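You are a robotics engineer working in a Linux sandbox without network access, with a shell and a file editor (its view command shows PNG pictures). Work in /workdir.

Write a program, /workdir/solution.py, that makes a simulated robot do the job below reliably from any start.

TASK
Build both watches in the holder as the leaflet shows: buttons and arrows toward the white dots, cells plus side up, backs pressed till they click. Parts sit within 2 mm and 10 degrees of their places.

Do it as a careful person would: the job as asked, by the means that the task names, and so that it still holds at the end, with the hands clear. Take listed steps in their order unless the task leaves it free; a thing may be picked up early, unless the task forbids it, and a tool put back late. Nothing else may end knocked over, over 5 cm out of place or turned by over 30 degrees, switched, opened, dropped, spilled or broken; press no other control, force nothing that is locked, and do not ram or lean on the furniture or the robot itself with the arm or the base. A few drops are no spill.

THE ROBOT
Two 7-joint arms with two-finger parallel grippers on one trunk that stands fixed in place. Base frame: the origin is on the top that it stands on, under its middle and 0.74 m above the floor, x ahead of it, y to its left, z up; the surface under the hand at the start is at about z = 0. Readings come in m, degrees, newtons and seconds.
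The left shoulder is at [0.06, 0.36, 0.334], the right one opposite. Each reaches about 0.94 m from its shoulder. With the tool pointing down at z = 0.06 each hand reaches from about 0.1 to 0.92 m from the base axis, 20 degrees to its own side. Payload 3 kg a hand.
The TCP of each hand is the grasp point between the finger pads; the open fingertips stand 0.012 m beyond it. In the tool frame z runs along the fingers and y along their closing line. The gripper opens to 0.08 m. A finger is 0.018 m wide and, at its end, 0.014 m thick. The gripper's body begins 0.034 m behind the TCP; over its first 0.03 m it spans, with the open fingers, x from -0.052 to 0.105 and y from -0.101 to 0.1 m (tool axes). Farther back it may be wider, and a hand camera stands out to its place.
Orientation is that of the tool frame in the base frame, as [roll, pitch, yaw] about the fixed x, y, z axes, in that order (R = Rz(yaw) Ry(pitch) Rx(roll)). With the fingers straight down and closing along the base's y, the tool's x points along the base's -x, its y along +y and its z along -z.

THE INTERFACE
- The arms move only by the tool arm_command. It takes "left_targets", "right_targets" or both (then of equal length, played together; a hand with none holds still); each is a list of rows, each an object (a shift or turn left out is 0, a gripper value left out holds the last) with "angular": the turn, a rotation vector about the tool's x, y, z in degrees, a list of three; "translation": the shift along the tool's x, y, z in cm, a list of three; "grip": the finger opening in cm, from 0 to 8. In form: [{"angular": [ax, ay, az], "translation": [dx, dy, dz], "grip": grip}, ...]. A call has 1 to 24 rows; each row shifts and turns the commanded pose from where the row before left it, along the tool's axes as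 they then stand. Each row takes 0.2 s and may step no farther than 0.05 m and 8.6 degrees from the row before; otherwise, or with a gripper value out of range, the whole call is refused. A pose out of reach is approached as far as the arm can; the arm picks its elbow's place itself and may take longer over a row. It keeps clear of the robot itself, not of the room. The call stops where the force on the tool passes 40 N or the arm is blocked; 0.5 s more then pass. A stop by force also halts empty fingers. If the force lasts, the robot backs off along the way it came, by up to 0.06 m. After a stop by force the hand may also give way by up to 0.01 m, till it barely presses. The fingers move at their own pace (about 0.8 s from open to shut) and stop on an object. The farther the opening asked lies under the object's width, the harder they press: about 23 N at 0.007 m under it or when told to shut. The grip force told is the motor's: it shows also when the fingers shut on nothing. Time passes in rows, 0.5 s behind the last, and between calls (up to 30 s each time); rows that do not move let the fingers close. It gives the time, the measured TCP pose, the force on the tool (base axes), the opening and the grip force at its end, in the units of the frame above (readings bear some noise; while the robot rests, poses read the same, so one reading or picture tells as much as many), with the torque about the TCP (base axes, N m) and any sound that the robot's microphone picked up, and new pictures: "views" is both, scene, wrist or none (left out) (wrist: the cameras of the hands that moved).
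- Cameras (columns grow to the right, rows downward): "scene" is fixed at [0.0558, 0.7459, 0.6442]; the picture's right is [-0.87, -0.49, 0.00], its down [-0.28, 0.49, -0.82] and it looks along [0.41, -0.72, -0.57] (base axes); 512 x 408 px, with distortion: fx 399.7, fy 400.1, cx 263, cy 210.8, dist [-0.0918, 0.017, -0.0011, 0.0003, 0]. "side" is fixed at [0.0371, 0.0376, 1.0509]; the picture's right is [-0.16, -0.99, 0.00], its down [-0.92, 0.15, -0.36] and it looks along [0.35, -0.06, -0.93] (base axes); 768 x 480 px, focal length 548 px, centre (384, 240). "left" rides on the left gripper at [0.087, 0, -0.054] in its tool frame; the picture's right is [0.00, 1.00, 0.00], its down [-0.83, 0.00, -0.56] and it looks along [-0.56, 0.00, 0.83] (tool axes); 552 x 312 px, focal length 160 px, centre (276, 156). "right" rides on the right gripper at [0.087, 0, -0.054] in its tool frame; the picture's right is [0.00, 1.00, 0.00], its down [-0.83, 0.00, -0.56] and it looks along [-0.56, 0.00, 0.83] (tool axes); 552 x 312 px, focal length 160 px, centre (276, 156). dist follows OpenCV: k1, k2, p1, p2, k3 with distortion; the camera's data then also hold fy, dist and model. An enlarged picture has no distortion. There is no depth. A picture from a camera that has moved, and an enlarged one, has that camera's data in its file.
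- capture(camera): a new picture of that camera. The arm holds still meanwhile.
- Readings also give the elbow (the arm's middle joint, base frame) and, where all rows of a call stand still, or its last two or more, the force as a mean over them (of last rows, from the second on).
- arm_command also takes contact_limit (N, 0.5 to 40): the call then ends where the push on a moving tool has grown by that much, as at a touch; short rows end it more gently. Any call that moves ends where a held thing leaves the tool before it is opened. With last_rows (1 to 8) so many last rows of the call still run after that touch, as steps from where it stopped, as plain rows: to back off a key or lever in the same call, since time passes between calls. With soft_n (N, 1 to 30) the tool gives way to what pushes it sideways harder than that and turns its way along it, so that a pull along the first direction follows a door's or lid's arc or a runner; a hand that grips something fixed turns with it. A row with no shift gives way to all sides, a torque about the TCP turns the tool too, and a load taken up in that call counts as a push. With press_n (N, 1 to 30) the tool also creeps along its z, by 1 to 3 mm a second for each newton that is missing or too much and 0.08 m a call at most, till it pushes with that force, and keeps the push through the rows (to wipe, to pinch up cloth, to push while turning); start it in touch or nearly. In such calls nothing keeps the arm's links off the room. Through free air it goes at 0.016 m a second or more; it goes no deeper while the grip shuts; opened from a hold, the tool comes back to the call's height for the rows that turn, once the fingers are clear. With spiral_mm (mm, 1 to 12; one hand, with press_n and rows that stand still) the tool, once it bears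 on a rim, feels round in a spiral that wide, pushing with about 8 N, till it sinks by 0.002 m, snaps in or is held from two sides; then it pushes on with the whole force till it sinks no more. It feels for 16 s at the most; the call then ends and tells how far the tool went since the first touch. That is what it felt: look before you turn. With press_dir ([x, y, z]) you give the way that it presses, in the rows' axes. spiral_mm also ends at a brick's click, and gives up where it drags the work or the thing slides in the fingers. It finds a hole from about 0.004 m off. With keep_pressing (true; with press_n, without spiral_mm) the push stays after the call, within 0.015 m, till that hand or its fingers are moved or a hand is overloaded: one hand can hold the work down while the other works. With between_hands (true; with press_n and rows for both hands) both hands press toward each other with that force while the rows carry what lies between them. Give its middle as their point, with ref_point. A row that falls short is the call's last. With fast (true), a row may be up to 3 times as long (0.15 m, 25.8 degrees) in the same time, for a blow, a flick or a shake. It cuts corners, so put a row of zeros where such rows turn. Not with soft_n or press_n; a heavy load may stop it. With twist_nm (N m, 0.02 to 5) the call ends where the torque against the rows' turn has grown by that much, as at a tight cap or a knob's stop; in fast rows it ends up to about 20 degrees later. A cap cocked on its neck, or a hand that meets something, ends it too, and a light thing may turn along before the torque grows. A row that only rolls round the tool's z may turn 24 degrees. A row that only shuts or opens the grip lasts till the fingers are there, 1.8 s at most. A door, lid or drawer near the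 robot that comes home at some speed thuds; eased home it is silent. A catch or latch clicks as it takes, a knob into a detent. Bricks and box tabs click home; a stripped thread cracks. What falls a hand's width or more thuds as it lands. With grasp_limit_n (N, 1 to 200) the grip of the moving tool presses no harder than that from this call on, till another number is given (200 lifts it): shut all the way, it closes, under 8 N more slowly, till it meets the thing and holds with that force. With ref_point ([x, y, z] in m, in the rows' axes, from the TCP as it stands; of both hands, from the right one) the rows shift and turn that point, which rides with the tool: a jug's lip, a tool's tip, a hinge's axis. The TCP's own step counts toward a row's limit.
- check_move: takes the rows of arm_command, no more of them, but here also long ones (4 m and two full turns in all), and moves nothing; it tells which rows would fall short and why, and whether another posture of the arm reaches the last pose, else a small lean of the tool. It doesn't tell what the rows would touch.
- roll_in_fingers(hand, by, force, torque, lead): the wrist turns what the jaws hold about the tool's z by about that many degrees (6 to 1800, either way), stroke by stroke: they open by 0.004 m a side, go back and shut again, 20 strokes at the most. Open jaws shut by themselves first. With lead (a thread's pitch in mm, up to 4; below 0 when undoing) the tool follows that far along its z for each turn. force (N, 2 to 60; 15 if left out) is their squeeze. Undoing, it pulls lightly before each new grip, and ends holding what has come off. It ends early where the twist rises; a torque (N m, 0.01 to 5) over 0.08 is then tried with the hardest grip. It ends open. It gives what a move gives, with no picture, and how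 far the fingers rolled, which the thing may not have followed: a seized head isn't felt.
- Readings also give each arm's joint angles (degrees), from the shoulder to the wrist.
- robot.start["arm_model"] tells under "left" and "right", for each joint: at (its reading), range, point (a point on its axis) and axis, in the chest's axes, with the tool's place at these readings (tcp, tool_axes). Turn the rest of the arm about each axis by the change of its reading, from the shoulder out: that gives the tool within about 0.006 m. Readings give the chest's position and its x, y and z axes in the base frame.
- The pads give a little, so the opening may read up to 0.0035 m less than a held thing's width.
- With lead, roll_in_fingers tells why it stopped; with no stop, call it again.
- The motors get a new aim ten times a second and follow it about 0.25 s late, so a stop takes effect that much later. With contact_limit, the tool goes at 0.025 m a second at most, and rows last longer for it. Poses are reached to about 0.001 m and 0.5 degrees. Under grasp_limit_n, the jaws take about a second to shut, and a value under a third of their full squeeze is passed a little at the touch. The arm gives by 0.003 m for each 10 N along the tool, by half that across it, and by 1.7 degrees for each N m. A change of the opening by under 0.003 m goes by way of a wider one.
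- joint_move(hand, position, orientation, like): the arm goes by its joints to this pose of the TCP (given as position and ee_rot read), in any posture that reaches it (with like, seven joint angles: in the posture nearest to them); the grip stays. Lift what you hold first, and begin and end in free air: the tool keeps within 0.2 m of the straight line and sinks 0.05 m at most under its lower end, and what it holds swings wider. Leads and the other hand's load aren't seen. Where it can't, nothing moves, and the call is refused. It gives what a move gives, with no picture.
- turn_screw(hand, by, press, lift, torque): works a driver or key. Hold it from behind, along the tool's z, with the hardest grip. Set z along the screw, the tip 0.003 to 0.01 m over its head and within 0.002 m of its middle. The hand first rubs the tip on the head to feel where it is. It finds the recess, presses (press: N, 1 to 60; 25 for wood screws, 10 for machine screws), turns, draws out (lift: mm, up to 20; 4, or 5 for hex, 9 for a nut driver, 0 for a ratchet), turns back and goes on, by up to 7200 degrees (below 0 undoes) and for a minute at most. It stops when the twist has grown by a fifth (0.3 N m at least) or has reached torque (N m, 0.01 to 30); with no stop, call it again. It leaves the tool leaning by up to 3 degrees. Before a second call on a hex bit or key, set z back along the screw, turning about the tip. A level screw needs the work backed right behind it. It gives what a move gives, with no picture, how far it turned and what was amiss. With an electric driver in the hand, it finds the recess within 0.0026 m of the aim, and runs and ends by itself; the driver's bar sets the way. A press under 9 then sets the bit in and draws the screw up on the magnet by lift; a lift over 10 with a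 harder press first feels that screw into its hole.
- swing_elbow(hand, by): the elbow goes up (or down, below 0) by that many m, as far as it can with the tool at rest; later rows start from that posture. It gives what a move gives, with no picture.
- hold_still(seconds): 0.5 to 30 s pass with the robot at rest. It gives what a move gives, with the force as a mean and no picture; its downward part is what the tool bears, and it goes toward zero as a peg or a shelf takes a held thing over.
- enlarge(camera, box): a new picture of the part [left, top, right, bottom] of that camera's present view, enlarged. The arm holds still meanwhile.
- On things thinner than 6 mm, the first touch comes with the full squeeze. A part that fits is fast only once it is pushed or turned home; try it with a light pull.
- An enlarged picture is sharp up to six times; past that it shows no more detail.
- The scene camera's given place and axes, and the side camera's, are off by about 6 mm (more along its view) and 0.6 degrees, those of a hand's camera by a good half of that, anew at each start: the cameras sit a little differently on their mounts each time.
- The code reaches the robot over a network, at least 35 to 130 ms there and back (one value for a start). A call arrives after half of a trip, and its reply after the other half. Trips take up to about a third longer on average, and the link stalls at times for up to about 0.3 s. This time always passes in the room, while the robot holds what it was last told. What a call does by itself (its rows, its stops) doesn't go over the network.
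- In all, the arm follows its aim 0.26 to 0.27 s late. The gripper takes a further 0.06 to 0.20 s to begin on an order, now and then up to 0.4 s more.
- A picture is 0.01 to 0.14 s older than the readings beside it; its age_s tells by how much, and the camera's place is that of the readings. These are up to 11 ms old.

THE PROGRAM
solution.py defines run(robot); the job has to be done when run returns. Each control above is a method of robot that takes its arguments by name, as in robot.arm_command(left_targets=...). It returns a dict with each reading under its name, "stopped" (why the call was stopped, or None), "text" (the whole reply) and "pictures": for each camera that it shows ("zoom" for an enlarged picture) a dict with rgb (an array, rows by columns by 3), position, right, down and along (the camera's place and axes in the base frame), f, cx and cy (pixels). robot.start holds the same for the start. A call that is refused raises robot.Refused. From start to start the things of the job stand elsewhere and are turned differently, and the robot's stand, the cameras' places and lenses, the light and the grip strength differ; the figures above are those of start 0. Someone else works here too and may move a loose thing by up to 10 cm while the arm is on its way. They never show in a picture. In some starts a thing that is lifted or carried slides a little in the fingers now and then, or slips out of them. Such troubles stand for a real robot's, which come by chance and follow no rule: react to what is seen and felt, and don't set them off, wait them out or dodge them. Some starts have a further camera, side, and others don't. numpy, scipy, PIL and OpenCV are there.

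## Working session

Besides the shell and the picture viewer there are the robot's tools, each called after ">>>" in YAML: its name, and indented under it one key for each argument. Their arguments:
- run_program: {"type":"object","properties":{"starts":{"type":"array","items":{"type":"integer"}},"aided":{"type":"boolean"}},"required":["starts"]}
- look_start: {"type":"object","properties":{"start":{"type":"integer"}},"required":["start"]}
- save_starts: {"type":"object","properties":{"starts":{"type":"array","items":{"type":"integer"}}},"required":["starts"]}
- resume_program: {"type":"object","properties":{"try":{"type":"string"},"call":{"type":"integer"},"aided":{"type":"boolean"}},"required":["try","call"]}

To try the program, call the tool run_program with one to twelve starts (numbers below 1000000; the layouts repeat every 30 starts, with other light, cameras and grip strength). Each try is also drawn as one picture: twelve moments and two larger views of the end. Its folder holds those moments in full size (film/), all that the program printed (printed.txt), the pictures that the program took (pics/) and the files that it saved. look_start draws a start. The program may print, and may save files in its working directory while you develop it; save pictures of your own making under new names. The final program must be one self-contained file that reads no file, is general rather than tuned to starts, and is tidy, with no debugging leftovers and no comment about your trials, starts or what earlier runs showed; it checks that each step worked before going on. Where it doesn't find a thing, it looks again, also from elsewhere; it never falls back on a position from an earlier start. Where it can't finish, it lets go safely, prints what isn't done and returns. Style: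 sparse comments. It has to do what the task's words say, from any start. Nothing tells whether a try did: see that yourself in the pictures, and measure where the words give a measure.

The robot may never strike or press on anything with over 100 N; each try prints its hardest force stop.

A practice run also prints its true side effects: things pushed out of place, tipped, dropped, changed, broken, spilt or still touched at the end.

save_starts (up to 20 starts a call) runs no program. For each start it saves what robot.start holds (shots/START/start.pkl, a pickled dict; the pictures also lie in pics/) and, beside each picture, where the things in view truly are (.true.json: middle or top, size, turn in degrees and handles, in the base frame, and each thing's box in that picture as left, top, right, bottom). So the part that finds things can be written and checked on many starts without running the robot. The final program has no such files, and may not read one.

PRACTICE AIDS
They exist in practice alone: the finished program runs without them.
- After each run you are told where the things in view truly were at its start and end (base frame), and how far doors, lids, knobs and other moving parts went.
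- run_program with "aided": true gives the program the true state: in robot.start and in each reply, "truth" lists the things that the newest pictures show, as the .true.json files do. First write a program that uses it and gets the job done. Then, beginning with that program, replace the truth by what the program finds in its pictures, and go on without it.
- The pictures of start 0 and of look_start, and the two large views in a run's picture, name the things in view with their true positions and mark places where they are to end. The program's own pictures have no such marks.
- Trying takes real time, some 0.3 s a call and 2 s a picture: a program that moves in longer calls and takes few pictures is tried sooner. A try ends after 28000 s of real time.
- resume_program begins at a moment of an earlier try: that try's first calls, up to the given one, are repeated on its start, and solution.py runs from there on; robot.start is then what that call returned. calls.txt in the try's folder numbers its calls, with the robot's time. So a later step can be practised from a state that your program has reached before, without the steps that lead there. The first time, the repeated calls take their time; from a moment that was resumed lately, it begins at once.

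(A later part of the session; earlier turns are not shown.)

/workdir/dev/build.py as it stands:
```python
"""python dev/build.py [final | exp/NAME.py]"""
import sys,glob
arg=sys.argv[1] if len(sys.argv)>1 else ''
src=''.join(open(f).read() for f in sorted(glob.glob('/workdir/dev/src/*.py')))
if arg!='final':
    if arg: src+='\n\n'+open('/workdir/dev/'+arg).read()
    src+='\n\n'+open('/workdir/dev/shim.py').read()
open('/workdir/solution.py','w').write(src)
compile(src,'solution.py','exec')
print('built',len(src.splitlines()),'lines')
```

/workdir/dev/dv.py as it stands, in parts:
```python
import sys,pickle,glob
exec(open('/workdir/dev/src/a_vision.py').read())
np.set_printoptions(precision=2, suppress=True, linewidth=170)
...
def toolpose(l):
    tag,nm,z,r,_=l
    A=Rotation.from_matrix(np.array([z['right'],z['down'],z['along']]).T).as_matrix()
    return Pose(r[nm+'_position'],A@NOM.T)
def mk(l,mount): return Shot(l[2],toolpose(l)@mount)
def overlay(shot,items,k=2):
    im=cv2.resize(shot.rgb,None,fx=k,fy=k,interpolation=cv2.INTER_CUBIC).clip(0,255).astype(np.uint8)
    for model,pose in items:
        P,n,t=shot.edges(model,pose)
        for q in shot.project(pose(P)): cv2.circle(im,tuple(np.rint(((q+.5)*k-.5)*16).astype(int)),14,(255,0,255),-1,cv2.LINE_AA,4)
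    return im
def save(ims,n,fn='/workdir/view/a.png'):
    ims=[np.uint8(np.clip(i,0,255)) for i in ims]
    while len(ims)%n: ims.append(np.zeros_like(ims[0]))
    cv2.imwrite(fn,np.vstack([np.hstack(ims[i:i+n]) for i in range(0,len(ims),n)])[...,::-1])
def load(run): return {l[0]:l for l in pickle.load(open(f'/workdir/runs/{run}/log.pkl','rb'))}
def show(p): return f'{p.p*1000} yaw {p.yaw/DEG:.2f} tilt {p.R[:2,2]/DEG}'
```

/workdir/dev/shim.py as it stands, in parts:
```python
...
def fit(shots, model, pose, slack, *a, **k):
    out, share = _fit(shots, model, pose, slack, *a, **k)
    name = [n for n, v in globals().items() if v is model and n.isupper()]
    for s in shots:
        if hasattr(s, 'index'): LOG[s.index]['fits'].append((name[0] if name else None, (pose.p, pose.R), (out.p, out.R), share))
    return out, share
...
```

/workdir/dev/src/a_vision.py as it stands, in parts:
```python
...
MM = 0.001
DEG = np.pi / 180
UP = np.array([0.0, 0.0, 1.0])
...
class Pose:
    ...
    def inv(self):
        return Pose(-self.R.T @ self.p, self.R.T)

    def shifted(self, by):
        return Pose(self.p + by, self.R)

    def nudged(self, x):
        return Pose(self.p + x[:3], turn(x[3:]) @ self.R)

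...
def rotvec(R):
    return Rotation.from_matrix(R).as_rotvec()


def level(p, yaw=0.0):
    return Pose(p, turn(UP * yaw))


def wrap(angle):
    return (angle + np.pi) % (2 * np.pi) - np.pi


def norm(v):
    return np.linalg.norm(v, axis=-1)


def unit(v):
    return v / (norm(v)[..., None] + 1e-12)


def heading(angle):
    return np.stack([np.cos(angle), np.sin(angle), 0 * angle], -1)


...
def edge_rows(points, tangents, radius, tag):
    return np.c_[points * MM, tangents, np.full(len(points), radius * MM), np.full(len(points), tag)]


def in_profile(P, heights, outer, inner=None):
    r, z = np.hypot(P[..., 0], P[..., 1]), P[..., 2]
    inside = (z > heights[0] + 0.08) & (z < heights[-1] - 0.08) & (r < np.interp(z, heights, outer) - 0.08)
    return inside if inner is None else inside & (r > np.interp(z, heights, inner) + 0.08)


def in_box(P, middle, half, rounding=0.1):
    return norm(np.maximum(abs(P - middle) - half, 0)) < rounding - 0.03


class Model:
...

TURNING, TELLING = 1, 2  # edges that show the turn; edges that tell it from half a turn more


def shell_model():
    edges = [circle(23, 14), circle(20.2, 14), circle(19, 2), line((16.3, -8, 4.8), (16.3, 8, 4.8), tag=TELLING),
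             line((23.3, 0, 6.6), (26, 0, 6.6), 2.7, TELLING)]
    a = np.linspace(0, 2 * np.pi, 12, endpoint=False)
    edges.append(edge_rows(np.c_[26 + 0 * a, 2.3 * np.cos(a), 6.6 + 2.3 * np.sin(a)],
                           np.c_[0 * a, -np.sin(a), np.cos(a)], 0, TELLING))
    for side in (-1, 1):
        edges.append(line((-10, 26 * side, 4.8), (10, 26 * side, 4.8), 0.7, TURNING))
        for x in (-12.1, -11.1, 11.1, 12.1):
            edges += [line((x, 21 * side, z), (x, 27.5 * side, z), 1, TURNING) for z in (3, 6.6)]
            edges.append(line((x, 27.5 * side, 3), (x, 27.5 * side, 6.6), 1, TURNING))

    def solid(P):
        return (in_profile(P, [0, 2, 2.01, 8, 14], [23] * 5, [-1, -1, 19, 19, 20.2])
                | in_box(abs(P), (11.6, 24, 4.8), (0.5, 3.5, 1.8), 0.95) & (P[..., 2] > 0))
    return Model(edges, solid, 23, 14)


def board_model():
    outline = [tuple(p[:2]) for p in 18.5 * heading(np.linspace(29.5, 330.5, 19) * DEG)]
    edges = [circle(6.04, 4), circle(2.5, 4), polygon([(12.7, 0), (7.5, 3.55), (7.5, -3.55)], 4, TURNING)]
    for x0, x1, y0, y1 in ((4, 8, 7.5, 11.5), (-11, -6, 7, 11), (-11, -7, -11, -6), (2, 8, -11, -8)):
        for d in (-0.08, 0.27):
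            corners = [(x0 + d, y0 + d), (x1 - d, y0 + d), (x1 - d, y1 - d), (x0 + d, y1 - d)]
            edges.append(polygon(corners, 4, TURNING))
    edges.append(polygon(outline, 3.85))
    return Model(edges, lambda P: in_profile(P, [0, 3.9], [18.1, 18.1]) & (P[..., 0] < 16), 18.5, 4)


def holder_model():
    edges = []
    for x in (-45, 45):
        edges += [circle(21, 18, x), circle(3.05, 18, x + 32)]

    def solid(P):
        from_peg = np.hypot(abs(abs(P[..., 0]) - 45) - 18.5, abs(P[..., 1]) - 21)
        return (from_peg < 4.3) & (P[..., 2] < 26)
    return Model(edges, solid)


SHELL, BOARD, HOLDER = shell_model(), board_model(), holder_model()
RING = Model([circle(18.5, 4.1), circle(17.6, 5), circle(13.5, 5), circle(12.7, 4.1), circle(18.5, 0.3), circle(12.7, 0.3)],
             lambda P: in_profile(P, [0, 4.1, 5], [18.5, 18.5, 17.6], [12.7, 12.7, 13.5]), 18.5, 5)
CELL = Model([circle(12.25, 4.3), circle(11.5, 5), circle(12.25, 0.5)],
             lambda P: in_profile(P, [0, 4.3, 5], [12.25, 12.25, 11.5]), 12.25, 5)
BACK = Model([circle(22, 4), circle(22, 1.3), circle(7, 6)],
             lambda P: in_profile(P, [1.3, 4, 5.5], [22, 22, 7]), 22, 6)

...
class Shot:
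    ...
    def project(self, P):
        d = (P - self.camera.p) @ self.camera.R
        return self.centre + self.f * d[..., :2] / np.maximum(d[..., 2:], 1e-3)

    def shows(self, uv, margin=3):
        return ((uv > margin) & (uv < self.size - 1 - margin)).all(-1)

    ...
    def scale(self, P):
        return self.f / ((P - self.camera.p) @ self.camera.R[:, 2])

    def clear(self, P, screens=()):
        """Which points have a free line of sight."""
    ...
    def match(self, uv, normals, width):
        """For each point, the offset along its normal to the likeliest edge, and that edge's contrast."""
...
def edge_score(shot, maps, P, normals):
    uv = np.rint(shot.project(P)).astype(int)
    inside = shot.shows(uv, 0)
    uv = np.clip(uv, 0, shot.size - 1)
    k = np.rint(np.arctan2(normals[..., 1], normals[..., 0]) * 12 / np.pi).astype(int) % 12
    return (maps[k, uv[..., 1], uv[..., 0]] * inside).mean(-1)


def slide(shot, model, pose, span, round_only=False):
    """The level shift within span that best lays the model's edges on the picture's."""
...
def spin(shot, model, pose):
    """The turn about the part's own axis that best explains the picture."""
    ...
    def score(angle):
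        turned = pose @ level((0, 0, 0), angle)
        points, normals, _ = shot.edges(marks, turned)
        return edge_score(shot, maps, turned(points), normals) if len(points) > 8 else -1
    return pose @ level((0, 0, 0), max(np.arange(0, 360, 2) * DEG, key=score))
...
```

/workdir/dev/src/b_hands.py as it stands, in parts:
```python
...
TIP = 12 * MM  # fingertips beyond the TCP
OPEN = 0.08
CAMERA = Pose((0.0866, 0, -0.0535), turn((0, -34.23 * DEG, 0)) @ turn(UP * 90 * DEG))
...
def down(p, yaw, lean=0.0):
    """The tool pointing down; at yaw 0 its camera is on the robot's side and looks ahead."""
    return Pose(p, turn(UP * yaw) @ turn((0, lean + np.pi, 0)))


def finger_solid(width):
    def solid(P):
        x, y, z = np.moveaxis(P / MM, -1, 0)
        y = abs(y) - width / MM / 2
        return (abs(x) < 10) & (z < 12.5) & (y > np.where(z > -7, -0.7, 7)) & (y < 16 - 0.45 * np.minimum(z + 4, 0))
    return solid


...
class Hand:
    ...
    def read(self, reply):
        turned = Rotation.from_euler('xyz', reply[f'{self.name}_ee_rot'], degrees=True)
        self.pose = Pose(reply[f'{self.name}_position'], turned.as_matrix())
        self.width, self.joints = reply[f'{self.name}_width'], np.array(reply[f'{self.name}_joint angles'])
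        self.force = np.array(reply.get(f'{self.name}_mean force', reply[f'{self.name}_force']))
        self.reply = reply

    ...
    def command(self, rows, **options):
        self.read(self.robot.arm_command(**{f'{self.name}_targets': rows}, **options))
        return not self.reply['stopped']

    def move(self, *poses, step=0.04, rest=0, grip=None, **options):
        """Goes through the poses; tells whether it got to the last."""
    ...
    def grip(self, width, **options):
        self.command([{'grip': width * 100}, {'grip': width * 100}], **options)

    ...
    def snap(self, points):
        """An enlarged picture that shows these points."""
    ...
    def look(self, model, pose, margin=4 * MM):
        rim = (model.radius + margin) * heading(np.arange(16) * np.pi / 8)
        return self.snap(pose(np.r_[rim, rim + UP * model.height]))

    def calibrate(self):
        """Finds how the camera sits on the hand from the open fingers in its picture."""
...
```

```bash
cd /workdir
cat > dev/t2.py <<'E'
exec(open('/workdir/dev/dv.py').read())
exec(open('/workdir/dev/src/b_hands.py').read())
import time
mr,ml=[Pose(*m) for m in pickle.load(open('/workdir/dev/mount3.pkl','rb'))]
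A=load('005_start3'); B=load('006_start3'); print(list(A),list(B))
G={'cell':(CELL,(.278,-.151,.012)),'ring':(RING,(.34,-.151,.012)),'board':(BOARD,(.406,-.15,.012)),'back':(BACK,(.292,.209,.012)),'shell':(SHELL,(.425,.369,0))}
ims=[]
for D,m in ((A,mr),(B,ml)):
    for k,l in D.items():
        n=k.split('_')[0]
        if n not in G: continue
        M,p=G[n]; s=mk(l,m); s.screens=[(finger_solid(l[3][l[1]+'_width']),toolpose(l))]
        if n=='back' and not s.shows(s.project(np.array(p))): p=(.388,.209,.012)
        t=time.time()
        q=slide(s,M,level(np.array(p)+[.002,-.003,0]),.006,True)
        if M.tags.any(): q=spin(s,M,q); q=slide(s,M,q,.001)
        q,sh=fit([s],M,q,[.001,.001,.001,2*DEG,2*DEG,2*DEG]); print(k,show(q),round(sh,2),round(time.time()-t,2))
        if 'mid' in k or 'low' in k and n=='shell': ims.append(overlay(s,[(M,q)],1.3))
save(ims,3)
E
python dev/t2.py
```

```text
['cell_60_top', 'cell_60_mid', 'cell_60_low', 'ring_60_top', 'ring_60_mid', 'ring_60_low', 'board_90_top', 'board_90_mid', 'board_90_low', 'board_0_top', 'board_0_mid', 'board_0_low', 'back_90_top', 'back_90_mid', 'back_90_low', 'shell_62_top', 'shell_62_mid', 'shell_62_low', 'shell_152_top', 'shell_152_mid', 'shell_152_low'] ['h00', 'h01', 'h02', 'h03', 'h04', 'h05', 'shell_-8_top', 'shell_-8_mid', 'shell_-8_low', 'shell_82_top', 'shell_82_mid', 'shell_82_low', 'shell_-98_top', 'shell_-98_mid', 'shell_-98_low', 'stand0', 'stand1']
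cell_60_top [ 278.   -150.82   12.07] yaw 0.00 tilt [-0.14  0.33] 0.99 0.18
cell_60_mid [ 277.98 -150.59   12.05] yaw -0.00 tilt [-0.17 -0.44] 0.76 0.14
cell_60_low [ 278.34 -150.23   12.28] yaw -0.00 tilt [0.22 0.15] 0.78 0.16
ring_60_top [ 339.97 -150.66   12.85] yaw 0.00 tilt [ 0.15 -0.1 ] 0.93 0.14
ring_60_mid [ 339.57 -151.08   12.56] yaw 0.00 tilt [-0.04 -0.14] 0.73 0.12
ring_60_low [ 339.54 -150.97   12.29] yaw -0.00 tilt [-0.05 -0.1 ] 0.81 0.12
board_90_top [ 405.94 -150.66   12.12] yaw -64.89 tilt [ 0.14 -1.41] 0.93 0.47
board_90_mid [ 406.13 -150.81   12.39] yaw -64.94 tilt [-0.03  0.04] 0.88 0.48
board_90_low [ 405.9  -150.87   12.56] yaw -64.95 tilt [-0.11 -0.02] 0.95 0.5
board_0_top [ 405.92 -150.73   12.09] yaw -64.87 tilt [ 1.88 -0.27] 0.95 0.49
board_0_mid [ 405.94 -150.63   12.54] yaw -64.87 tilt [0.18 0.06] 0.96 0.41
board_0_low [ 406.25 -150.59   12.35] yaw -64.98 tilt [0.2  0.03] 0.98 0.43
back_90_top [387.88 209.14  12.2 ] yaw 0.00 tilt [-0.12  0.04] 0.99 0.12
back_90_mid [387.77 209.39  12.15] yaw -0.00 tilt [-0.01 -0.08] 0.88 0.12
back_90_low [387.75 209.32  12.37] yaw -0.00 tilt [-0.03 -0.49] 0.83 0.12
shell_62_top [427. 366.   0.] yaw 0.00 tilt [0. 0.] 0.0 0.79
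shell_62_mid [427. 366.   0.] yaw 0.00 tilt [0. 0.] 0.0 0.71
shell_62_low [427. 366.   0.] yaw 0.00 tilt [0. 0.] 0.0 0.67
shell_152_top [427. 366.   0.] yaw 0.00 tilt [0. 0.] 0.0 0.7
shell_152_mid [427. 366.   0.] yaw 0.00 tilt [0. 0.] 0.0 0.8
shell_152_low [427. 366.   0.] yaw 0.00 tilt [0. 0.] 0.0 0.8
shell_-8_top [425.62 368.34   0.07] yaw 81.52 tilt [-1.58  0.17] 0.93 1.0
shell_-8_mid [425.04 367.93  -0.11] yaw 81.82 tilt [0.06 0.04] 0.92 0.93
shell_-8_low [425.22 367.91  -0.28] yaw 81.36 tilt [ 0.   -0.06] 0.86 0.92
shell_82_top [424.81 368.11  -0.42] yaw 81.42 tilt [0.65 0.39] 0.9 1.06
shell_82_mid [425.32 368.11  -0.39] yaw 77.72 tilt [-0.19 -0.11] 0.81 1.05
shell_82_low [425.34 367.66  -0.04] yaw 79.89 tilt [ 0.03 -0.08] 0.82 0.98
shell_-98_top [425.41 368.14  -0.21] yaw 81.52 tilt [ 1.01 -1.36] 0.93 0.99
shell_-98_mid [424.76 368.06  -0.16] yaw -98.15 tilt [ 0.3  -0.08] 0.84 0.96
shell_-98_low [425.12 367.88  -0.13] yaw -156.78 tilt [ 0.07 -0.  ] 0.83 1.04
```

View /workdir/view/a.png

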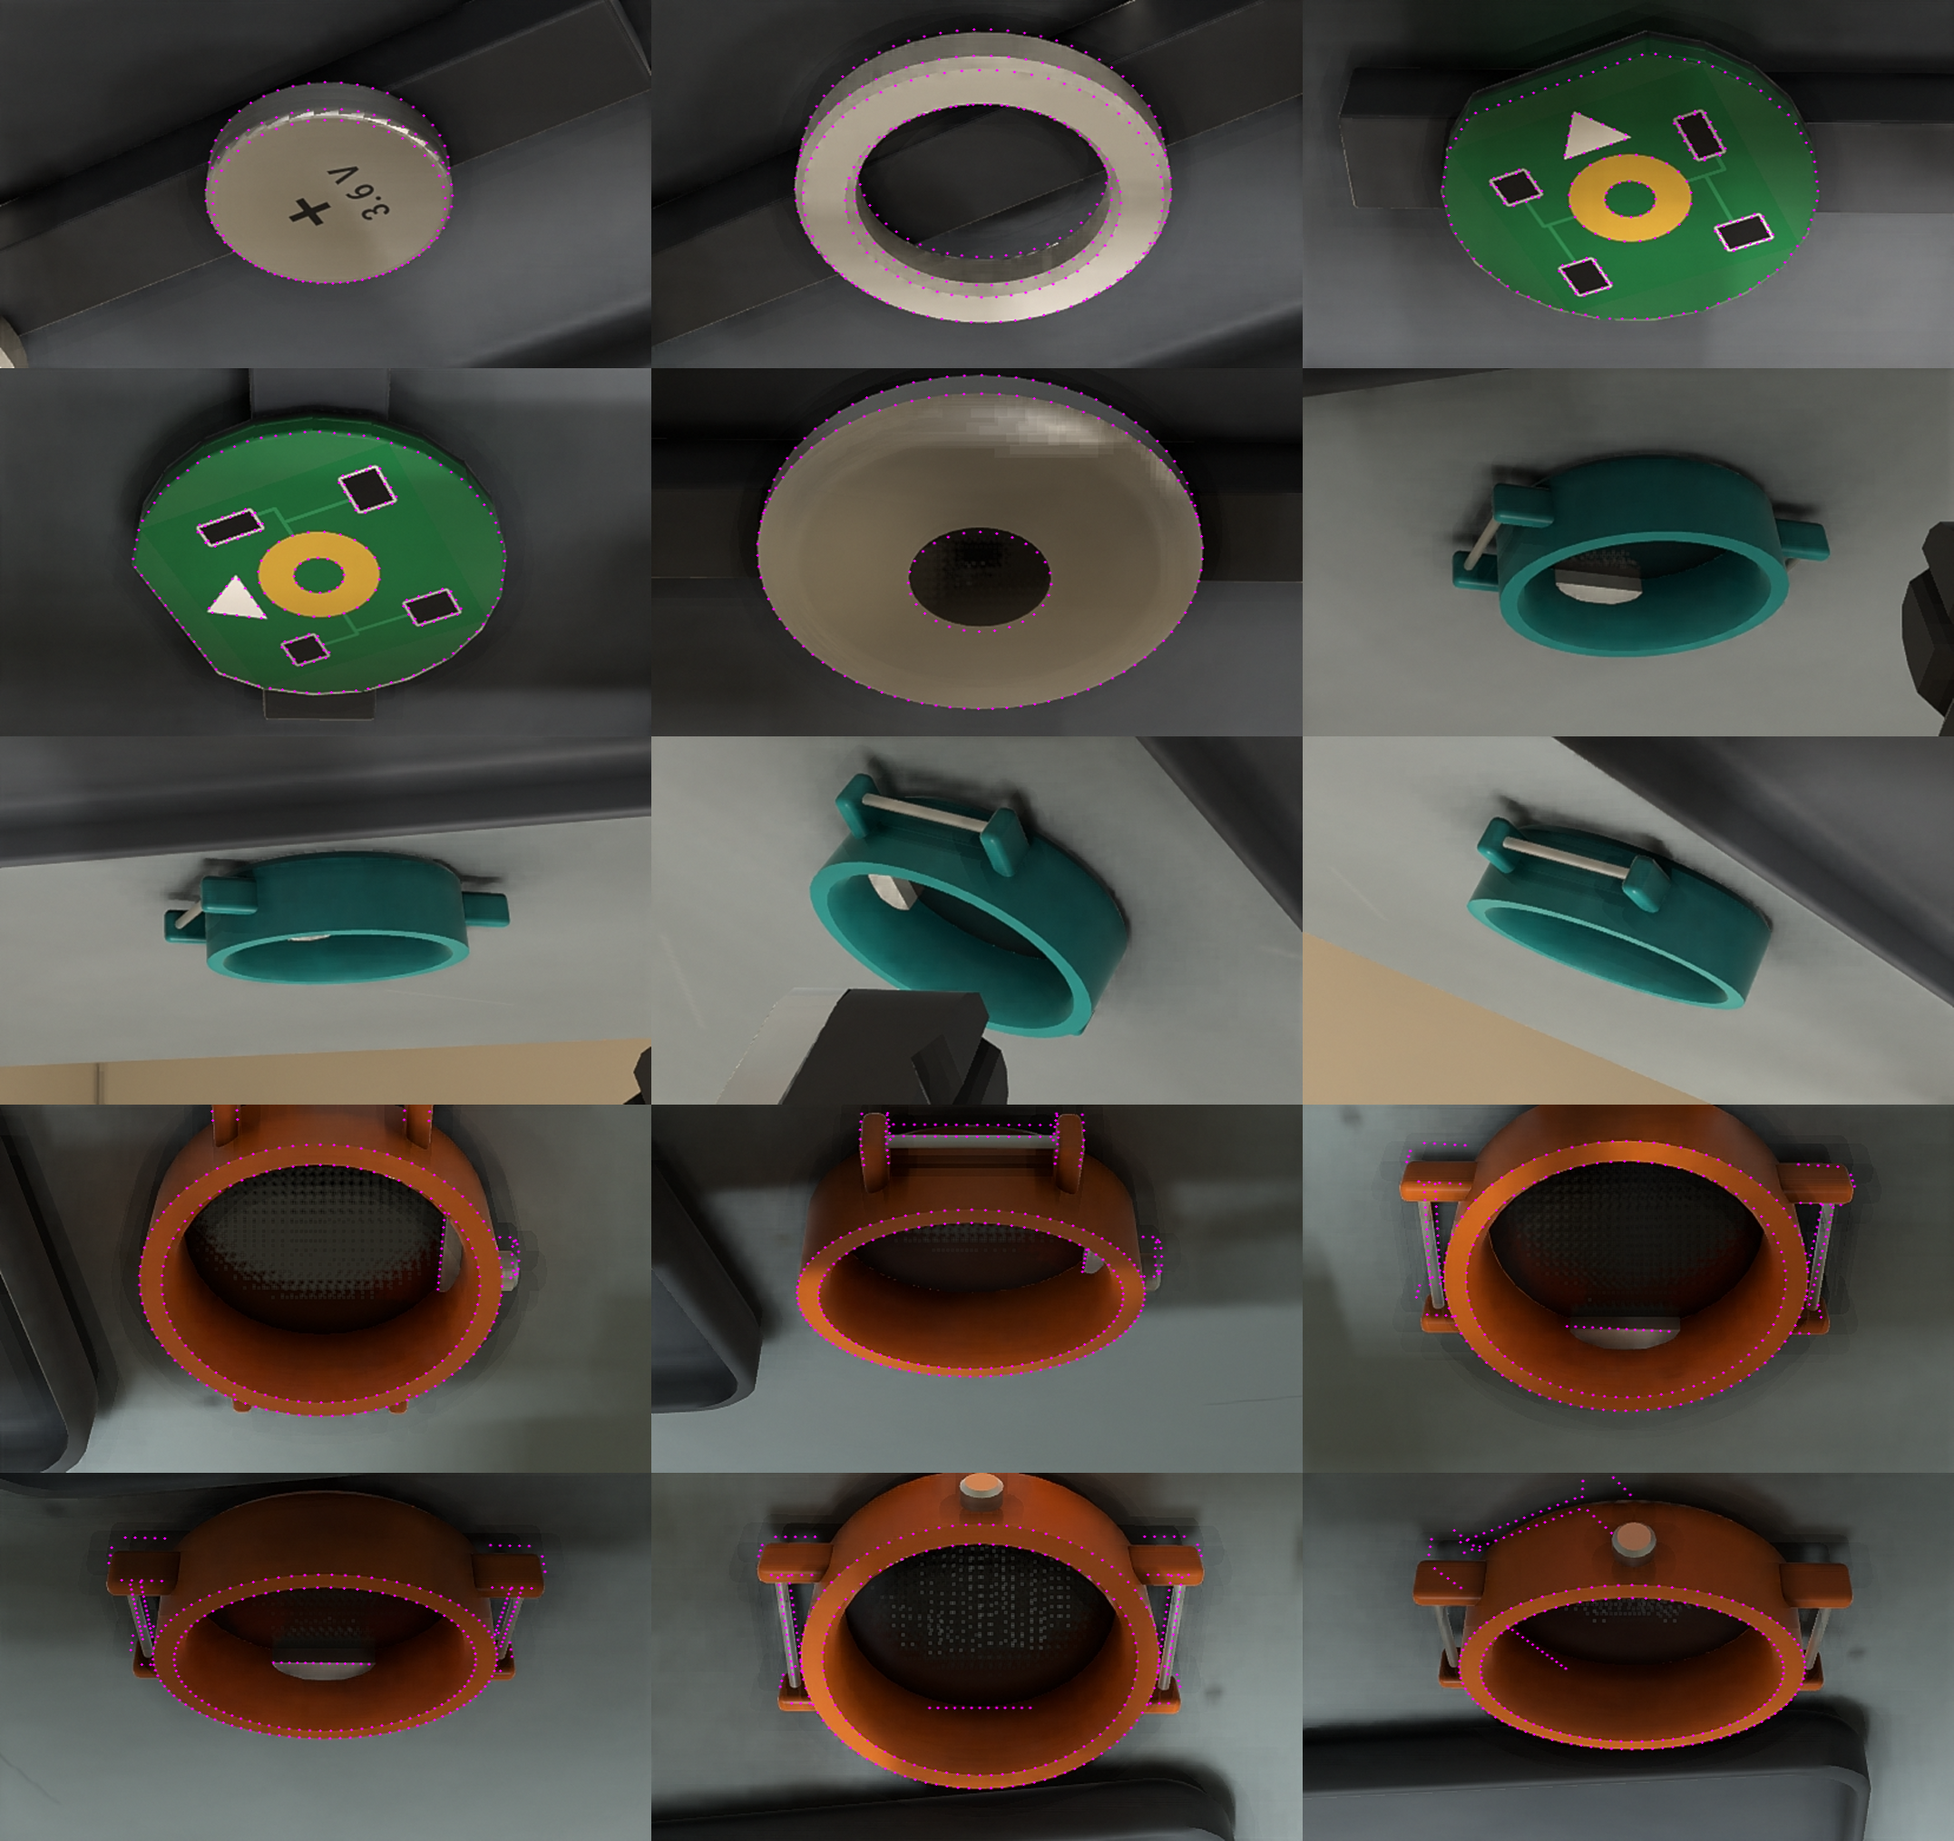

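```bash
cd /workdir && cat > dev/tune.py <<'E'
exec(open('/workdir/dev/dv.py').read())
exec(open('/workdir/dev/src/b_hands.py').read())
def line(a,b,radius=0.0,tag=0,n=6):
    a,b=np.array(a,float),np.array(b,float); P=a+(np.arange(n)[:,None]+.5)/n*(b-a)
    return np.vstack([edge_rows(P,unit(b-a)+0*P,r,tag) for r in ((radius,-radius) if radius else (0,))])
def circle(r,z,x=0.,tag=0):
    a=np.linspace(0,2*np.pi,72,endpoint=False); return edge_rows(r*heading(a)+[x,0,z],heading(a+np.pi/2),0,tag)
def tune(make,c,views,widths=(1.5,1,.6,.4,.3,.3),prior=1.0,slack=[.0005]*3+[.3*DEG]*3):
    names=list(c); c0=np.array([c[k] for k in names],float); x=c0.copy(); poses=[p for _,p in views]; slack=np.array(slack)
    for w in widths:
        M=make(**dict(zip(names,x))); F=[]
        for (s,_),pose in zip(views,poses):
            eye=pose.inv()(s.camera.p); P=M.points+M.rounding[:,None]*unit(np.cross(M.tangents,eye-M.points))
            seen=s.clear(pose(P),[(M.solid,pose)]); uv=s.project(pose(P)); n=unit(s.project(pose(P+1e-4*M.tangents))-uv)[:,::-1]*[1,-1]
            o,ct=s.match(uv,n,max(2,round(w*MM*s.scale(pose.p)))); F.append((s,n,uv+o[:,None]*n,seen*np.minimum(ct/8,1)))
        def res(v):
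            M=make(**dict(zip(names,v[:len(x)]))); out=[(v[:len(x)]-c0)/prior*.3,v[len(x):]]
            for i,(s,n,uv,wt) in enumerate(F):
                pose=views[i][1].nudged(v[len(x)+6*i:len(x)+6*i+6]*slack); eye=pose.inv()(s.camera.p); P=M.points+M.rounding[:,None]*unit(np.cross(M.tangents,eye-M.points))
                out.append(((s.project(pose(P))-uv)*n).sum(1)*wt)
            return np.concatenate(out)
        r=least_squares(res,np.r_[x,np.zeros(6*len(views))],loss='cauchy',f_scale=2*w,max_nfev=12); x=r.x[:len(x)]
        poses=[views[i][1].nudged(r.x[len(x)+6*i:len(x)+6*i+6]*slack) for i in range(len(views))]
    print({k:round(float(v),2) for k,v in zip(names,x)})
    for p in poses: print('  ',show(p))
    return make(**dict(zip(names,x))),poses
E
cat > dev/t3.py <<'E'
exec(open('/workdir/dev/tune.py').read())
mr,ml=[Pose(*m) for m in pickle.load(open('/workdir/dev/mount3.pkl','rb'))]
B=load('006_start3'); views=[]
C=Model([circle(23,14),circle(20.2,14)],SHELL.solid,23,14)
for k,l in B.items():
    if k.startswith('shell'):
        s=mk(l,ml); q,_=fit([s],C,level((.4252,.3681,0),81.5*DEG),[.001,.001,.0003,.2*DEG,.2*DEG,1e-5],(1,.6,.4,.25)); views.append((s,q))
def make(ro,ri,kx,kz,bz,br,bx,fr,ly,lz0,lz1,lx0,lx1,rr,py,pz,pr):
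    e=[circle(ro,14),circle(ri,14),line((kx,-7,kz),(kx,7,kz),n=12),line((23.3,0,bz),(bx-.5,0,bz),br,n=3)]
    a=np.linspace(0,2*np.pi,12,endpoint=False)
    e.append(edge_rows(np.c_[bx+0*a,fr*np.cos(a),bz+fr*np.sin(a)],np.c_[0*a,-np.sin(a),np.cos(a)],0,0))
    for side in (-1,1):
        e.append(line((-9.5,py*side,pz),(9.5,py*side,pz),pr,n=12))
        for x in (-lx1,-lx0,lx0,lx1):
            e+=[line((x,21*side,z),(x,ly*side,z),rr) for z in (lz0,lz1)]
            e.append(line((x,ly*side,lz0),(x,ly*side,lz1),rr,n=3))
    def solid(P):
        return in_profile(P,[0,2,2.01,8,14],[ro]*5,[-1,-1,19,19,ri])|in_box(abs(P),((lx0+lx1)/2,(ly+20)/2,(lz0+lz1)/2),((lx1-lx0)/2,(ly-20)/2,(lz1-lz0)/2),rr-.05)&(P[...,2]>0)
    return Model(e,solid,23,14)
M,poses=tune(make,dict(ro=23,ri=20.2,kx=16.3,kz=4.8,bz=9.3,br=2.7,bx=26,fr=2.2,ly=27.5,lz0=5.5,lz1=8.8,lx0=11.1,lx1=12.1,rr=.9,py=26,pz=7.2,pr=.7),views)
save([overlay(s,[(M,p)],1.3) for (s,_),p in zip(views,poses)],3)
E
python dev/t3.py
```

```text
{'ro': 23.01, 'ri': 20.16, 'kx': 16.56, 'kz': 4.52, 'bz': 8.97, 'br': 2.57, 'bx': 25.63, 'fr': 1.97, 'ly': 27.22, 'lz0': 4.55, 'lz1': 8.47, 'lx0': 11.02, 'lx1': 12.04, 'rr': 0.98, 'py': 26.03, 'pz': 6.44, 'pr': 0.78}
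   [425.51 368.21  -0.1 ] yaw 81.44 tilt [-1.13  0.92]
   [424.99 367.95  -0.05] yaw 81.39 tilt [0.07 0.01]
   [425.22 367.9   -0.27] yaw 81.35 tilt [-0.   -0.04]
   [425.27 368.19  -0.29] yaw 81.50 tilt [-1.82  0.  ]
   [425.3  368.08  -0.34] yaw 81.39 tilt [-0.11 -0.12]
   [425.33 367.71  -0.05] yaw 81.40 tilt [ 0.04 -0.14]
   [425.61 367.9   -0.22] yaw 81.49 tilt [-0.05 -0.05]
   [424.79 368.06  -0.16] yaw 81.37 tilt [ 0.23 -0.05]
   [425.13 367.94  -0.1 ] yaw 81.35 tilt [0.06 0.  ]
```

View /workdir/view/a.png

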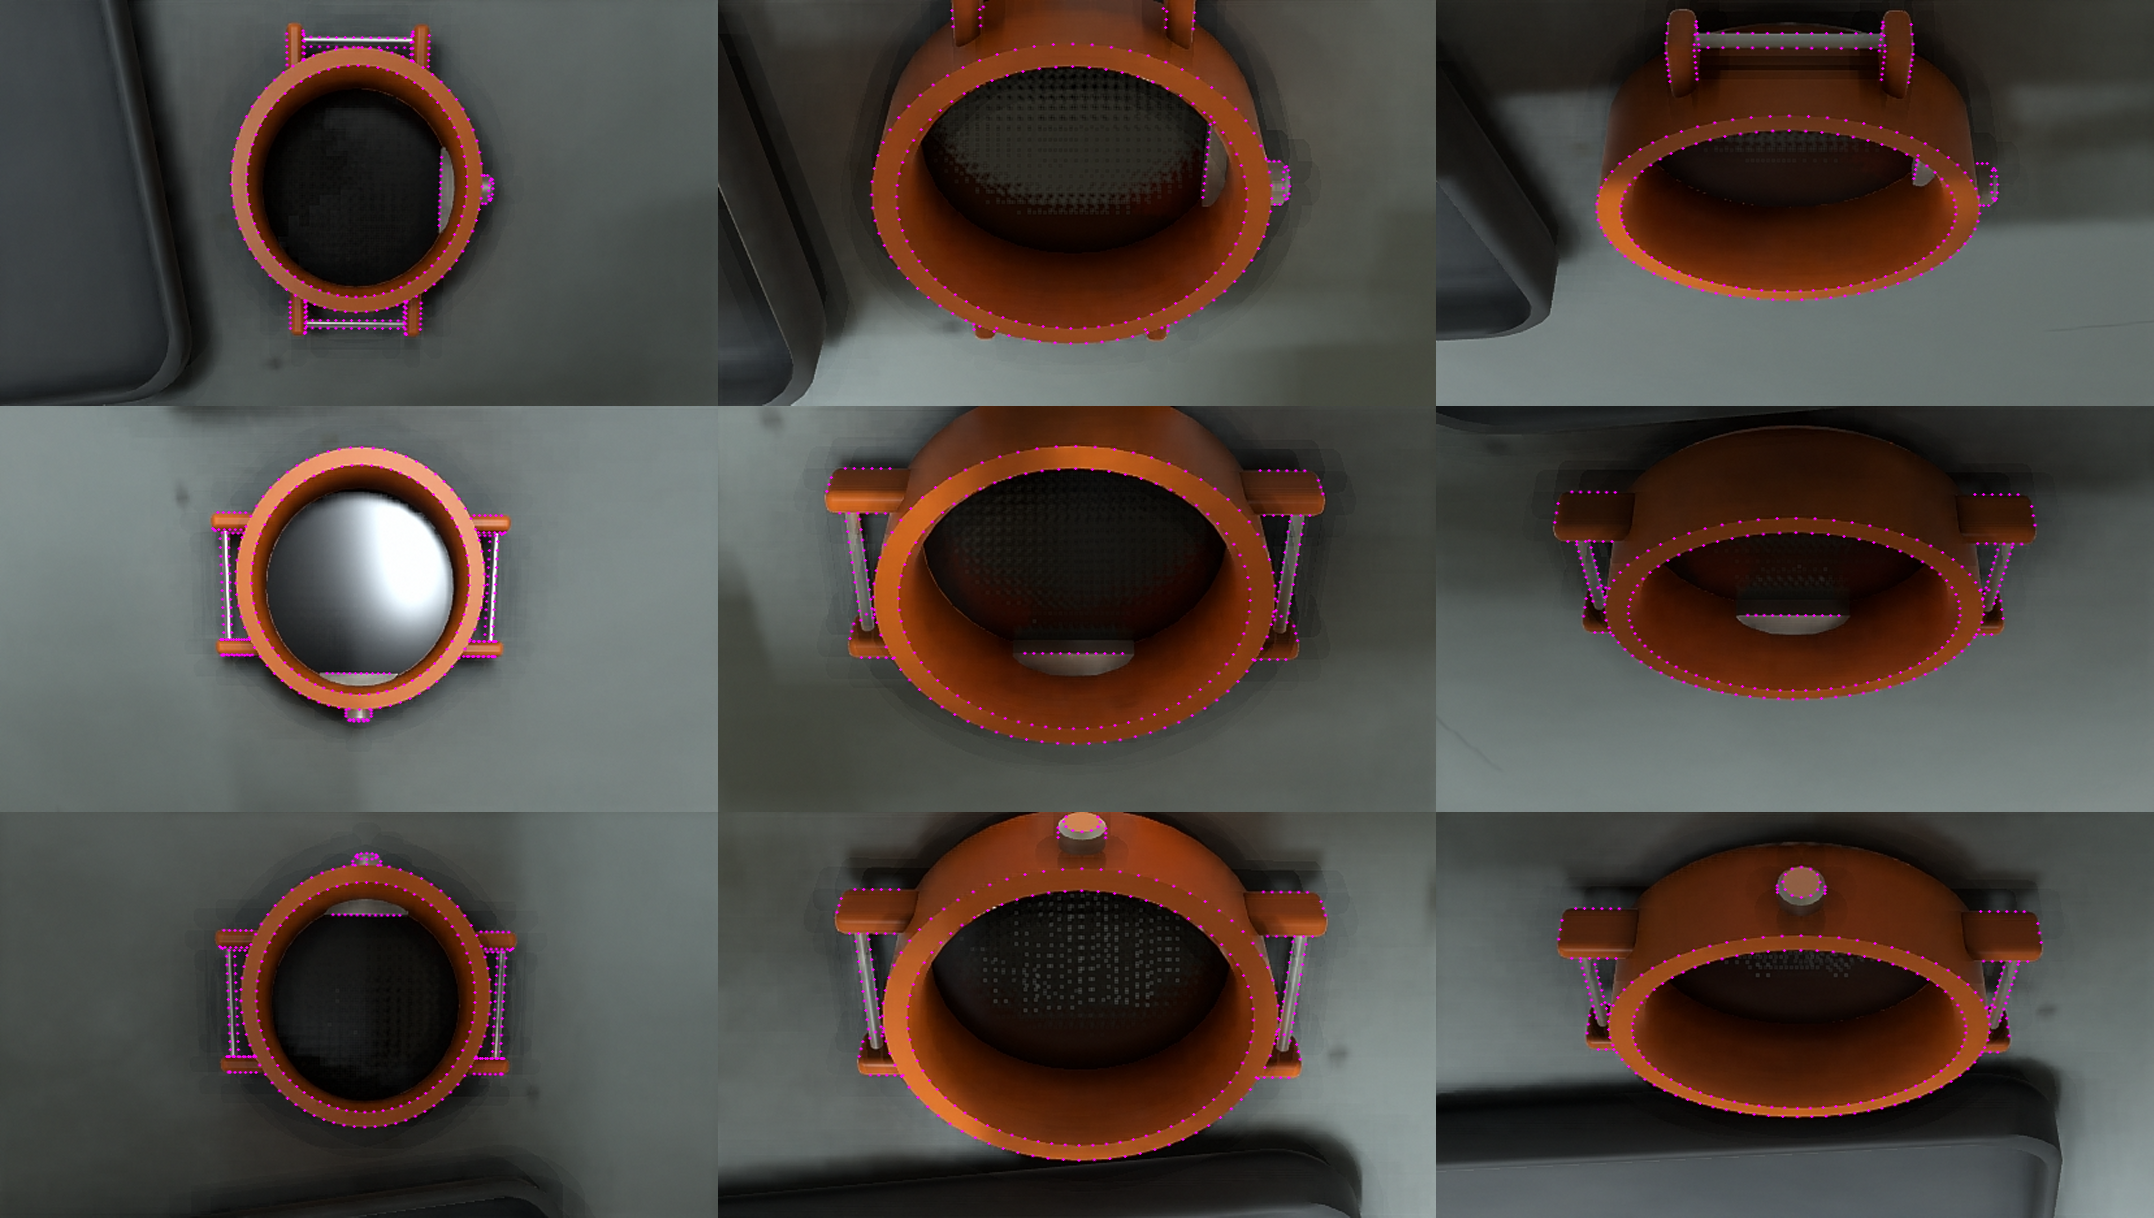

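```bash
cd /workdir
python - <<'E'
s=open('dev/src/a_vision.py').read()
a=s.index('def shell_model'); b=s.index('def board_model')
s=s[:a]+'''def shell_model():
    a = np.linspace(0, 2 * np.pi, 12, endpoint=False)
    button_face = edge_rows(np.c_[25.6 + 0 * a, 2 * np.cos(a), 9 + 2 * np.sin(a)], np.c_[0 * a, -np.sin(a), np.cos(a)], 0, 1)
    edges = [circle(23, 14), circle(20.17, 14), button_face, line((22.8, 0, 9), (25.3, 0, 9), 2.6, 1),
             line((16.5, -7.5, 4.5), (16.5, 7.5, 4.5), tag=1)]
    for side in (-1, 1):
        edges.append(line((-9.7, 26 * side, 6.5), (9.7, 26 * side, 6.5), 0.8, 1))
        for x in (-12, -11, 11, 12):
            edges += [line((x, 21 * side, z), (x, 27.2 * side, z), 1, 1) for z in (4.5, 8.5)]
            edges.append(line((x, 27.2 * side, 4.5), (x, 27.2 * side, 8.5), 1, 1))

    def solid(P):
        return (in_profile(P, [0, 2, 2.01, 8, 14], [23] * 5, [-1, -1, 19, 19, 20.17])
                | in_box(abs(P), (11.5, 23.6, 6.5), (0.5, 3.6, 2), 0.95) & (P[..., 2] > 0))
    return Model(edges, solid, 23, 14)


'''+s[b:]
s=s.replace("TURNING, TELLING = 1, 2  # edges that show the turn; edges that tell it from half a turn more\n\n\n","").replace('TURNING','1')
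s=s.replace("circle(7, 6)]","circle(7, 5.3)]").replace("[1.3, 4, 5.5], [22, 22, 7]","[1.3, 4, 5.2], [22, 22, 7]")
s=s.replace("return edge_score(shot, maps, turned(points), normals) if len(points) > 8 else -1","return (edge_score(shot, maps, turned(points), normals) - 0.1) * len(points) if len(points) else 0")
s=s.replace("    return Model(edges, solid)\n","    return Model(edges, solid, 0, 8)\n")
open('dev/src/a_vision.py','w').write(s)
E
python dev/t2.py | grep -v 'shell_62\|shell_152'
cat > dev/exp/e2.py <<'E'
def true(robot, name):
    T = [t for t in robot.capture(camera='side')['truth'] if name in t['name']]
    return [level((*t['centre'][:2], t['foot_top_z'][0]), t['yaw'] * DEG) for t in T]

def settle(h, T, tol=0.5 * MM):
    for _ in range(4):
        if norm((h.pose.p - T.p)[:2]) < tol and abs(h.pose.p - T.p)[2] < tol: break
        h.move(T.shifted(UP * .004), T, rest=2)
    print('   settled', (h.pose.p - T.p) * 1000, h.force)

def locate(h, M, guess, span=.005, screens=(), turning=False, slack=None):
    s = h.look(M, guess, span + .003); s.screens += screens
    q = slide(s, M, guess, span, turning)
    if turning: q = slide(s, M, spin(s, M, q), .001)
    q, sh = fit([s], M, q, slack or [.001] * 3 + [2 * DEG] * 3)
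    return q, sh

def hover(h, p, yaw, grip=None):
    h.move(down([*h.pose.p[:2], max(h.pose.p[2], .085)], h.yaw), grip=grip)
    n = 6; a = h.aim.p
    h.move(*[down(a + (np.r_[p[:2], max(p[2], .085)] - a) * k / n, h.yaw + (yaw - h.yaw) * k / n) for k in range(1, n + 1)], down(p, yaw), rest=3); h.yaw = yaw

def pick(h, M, guess, yaw, tipz):
    hover(h, guess.p + UP * (M.height + TIP + .035), yaw, 2 * M.radius + .012)
    q, sh = locate(h, M, guess); print('seen', show(q), sh)
    G = down(q.p + UP * (tipz + TIP), yaw)
    h.move(G.shifted(UP * .008)); h.move(G, contact_limit=4, rest=2); settle(h, G)
    q2, sh = locate(h, M, q, .001); print('low ', show(q2), sh, 'in tool', h.pose.inv()(q2.p) * 1000)
    h.grip(0); print('   width', h.width, h.reply[h.name + '_grasp_force'], h.force)
    held = h.pose.inv() @ q2
    h.move(h.aim.shifted(UP * .05), step=.02, rest=3); print('   width', h.width)
    q3, sh = locate(h, M, h.pose @ held, .002); held = h.pose.inv() @ q3; print('held', held.p * 1000, show(q3), sh)
    return held

def place(h, M, held, target, yaw, z, look):
    hover(h, target.p * [1, 1, 0] + UP * .095, yaw)
    q3, sh = locate(h, M, h.pose @ held, .002); held = h.pose.inv() @ q3; print('held', held.p * 1000, show(q3), sh)
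    target = look([(M.solid, q3)])
    goal = level(target.p + UP * z, target.yaw if M.tags.any() else q3.yaw)
    T = level((0, 0, 0), wrap(goal.yaw - q3.yaw)) @ down((0, 0, 0), yaw)
    T = T.shifted(goal.p - T(held.p))
    h.move(T.shifted(UP * .012), rest=1); h.move(T, contact_limit=4, rest=2); settle(h, T)
    print('   tips over target', (h.pose.p[2] - TIP - target.p[2]) * 1000, 'width', h.width)
    h.look(SHELL, target)
    h.grip(2 * M.radius + .007); h.look(SHELL, target)
    h.move(h.aim.shifted(UP * .045), step=.02, rest=3)
    return goal

def run(robot):
    hands = L, R = [Hand(robot, n) for n in ('left', 'right')]
    for h in hands:
        h.move(down([*h.pose.p[:2], 0.33], 0), down([0.355, 0.566 * h.side, 0.33], 0), grip=OPEN, rest=3)
        print(h.name, h.calibrate(), h.mount.p * 1000, rotvec(CAMERA.R.T @ h.mount.R) / DEG, h.width); h.yaw = 0
    H, S = true(robot, 'holder')[0], true(robot, 'orange')[0]
    B, G, C, K = [max(true(robot, n), key=lambda p: p.p[1] + p.p[0] * .1) for n in ('board', 'ring', 'cell', 'cover')]
    h = L; h.move(down([.38, .36, .3], 0))
    def pad(screens):
        P = H @ Pose((.045, 0, .018))
        s = h.snap(P(np.r_[.026 * heading(np.arange(16) * np.pi / 8), [[.04, 0, 0]]])); s.screens += screens
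        q = slide(s, HOLDER, H, .004); q, sh = fit([s], HOLDER, q, [.001] * 3 + [.3 * DEG] * 2 + [1.5 * DEG]); print('holder', show(q), sh)
        return q @ Pose((.045, 0, .018))
    d = wrap(H.yaw - S.yaw); y0 = S.yaw - 180 * DEG - d * 0 + 20 * DEG
    held = pick(h, SHELL, S, y0, .0105)
    seat = place(h, SHELL, held, H @ Pose((.045, 0, .018)), y0 + d, .0005, pad)
    seat, sh = locate(h, SHELL, seat, .002); print('SHELL', show(seat), sh)
    def shell(screens):
        q, sh = locate(h, SHELL, seat, .002, screens, slack=[.001] * 3 + [.3 * DEG] * 3); print('shell', show(q), sh); return q
    for M, P, tipz, z in ((BOARD, B, .001, .002), (RING, G, .0015, .006), (CELL, C, .0015, .006), (BACK, K, .0019, .0127)):
        d = wrap(H.yaw - P.yaw) if M is BOARD else 0
        held = pick(h, M, P, -d / 2, tipz)
        goal = place(h, M, held, seat, d / 2, .0147 - (held.p[2] - TIP) if M is not BACK else .0133, shell)
        q, sh = locate(h, M, seat @ Pose((0, 0, z)), .002, [(SHELL.solid, seat)]); print('PLACED', show(seat.inv() @ q), sh)
    h.grip(0)
    T = down(seat.p + UP * (.0187 + TIP + .003), h.yaw); h.move(T, rest=2)
    print(h.move(T.shifted(-UP * .008), contact_limit=3), h.pose.p, h.force)
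    for k in range(14):
        h.command([{'translation': [0, 0, .1]}, {'translation': [0, 0, 0]}, {'translation': [0, 0, 0]}, {'translation': [0, 0, 0]}]); print(h.pose.p * 1000, h.force, h.reply['text'][-150:] if k == 0 else '', [k for k in h.reply if 'sound' in k])
        if h.force[2] > 33 or any('sound' in k and h.reply[k] for k in h.reply): print(h.reply['text']); break
    h.aim = h.pose; h.move(h.aim.shifted(UP * .05), rest=3, grip=.05)
    q, sh = locate(h, BACK, seat @ Pose((0, 0, .0127)), .002, [(SHELL.solid, seat)]); print('PRESSED', show(seat.inv() @ q), sh)
E
python dev/build.py exp/e2.py
```

```text
cell_60_top [ 278.   -150.82   12.07] yaw 0.00 tilt [-0.14  0.33] 0.99 0.2
cell_60_mid [ 277.98 -150.59   12.05] yaw -0.00 tilt [-0.17 -0.44] 0.76 0.14
cell_60_low [ 278.34 -150.23   12.28] yaw -0.00 tilt [0.22 0.15] 0.78 0.23
ring_60_top [ 339.97 -150.66   12.85] yaw 0.00 tilt [ 0.15 -0.1 ] 0.93 0.25
ring_60_mid [ 339.57 -151.08   12.56] yaw 0.00 tilt [-0.04 -0.14] 0.73 0.25
ring_60_low [ 339.54 -150.97   12.29] yaw -0.00 tilt [-0.05 -0.1 ] 0.81 0.11
board_90_top [ 405.94 -150.66   12.12] yaw -64.89 tilt [ 0.14 -1.41] 0.93 0.43
board_90_mid [ 406.13 -150.81   12.39] yaw -64.94 tilt [-0.03  0.04] 0.88 0.47
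board_90_low [ 405.9  -150.87   12.56] yaw -64.95 tilt [-0.11 -0.02] 0.95 0.49
board_0_top [ 405.92 -150.73   12.09] yaw -64.87 tilt [ 1.88 -0.27] 0.95 0.49
board_0_mid [ 405.94 -150.63   12.54] yaw -64.87 tilt [0.18 0.06] 0.96 0.49
board_0_low [ 406.25 -150.59   12.35] yaw -64.98 tilt [0.2  0.03] 0.98 0.57
back_90_top [387.89 209.14  12.2 ] yaw -0.00 tilt [ 0.02 -0.07] 0.99 0.19
back_90_mid [387.77 209.38  12.18] yaw -0.00 tilt [-0.01 -0.06] 0.99 0.13
back_90_low [387.76 209.37  12.36] yaw -0.00 tilt [-0.04 -0.54] 0.95 0.15
shell_-8_top [425.52 368.26  -0.08] yaw 81.47 tilt [-1.12  0.63] 0.92 0.77
shell_-8_mid [424.94 367.96  -0.  ] yaw 81.37 tilt [ 0.11 -0.01] 0.96 0.88
shell_-8_low [425.11 367.92  -0.22] yaw 81.37 tilt [ 0.   -0.06] 0.96 0.89
shell_82_top [425.24 368.23  -0.27] yaw 81.53 tilt [-1.63 -0.18] 0.92 0.87
shell_82_mid [425.3  368.07  -0.32] yaw 81.38 tilt [-0.12 -0.14] 0.97 0.88
shell_82_low [425.34 367.72  -0.05] yaw 81.38 tilt [ 0.02 -0.16] 0.99 0.94
shell_-98_top [425.61 367.95  -0.22] yaw 81.51 tilt [-0.07 -0.39] 0.95 0.97
shell_-98_mid [424.79 368.11  -0.12] yaw -98.62 tilt [ 0.22 -0.09] 0.95 0.96
shell_-98_low [425.13 367.95  -0.1 ] yaw 81.34 tilt [0.06 0.01] 0.97 0.97
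built 527 lines
```

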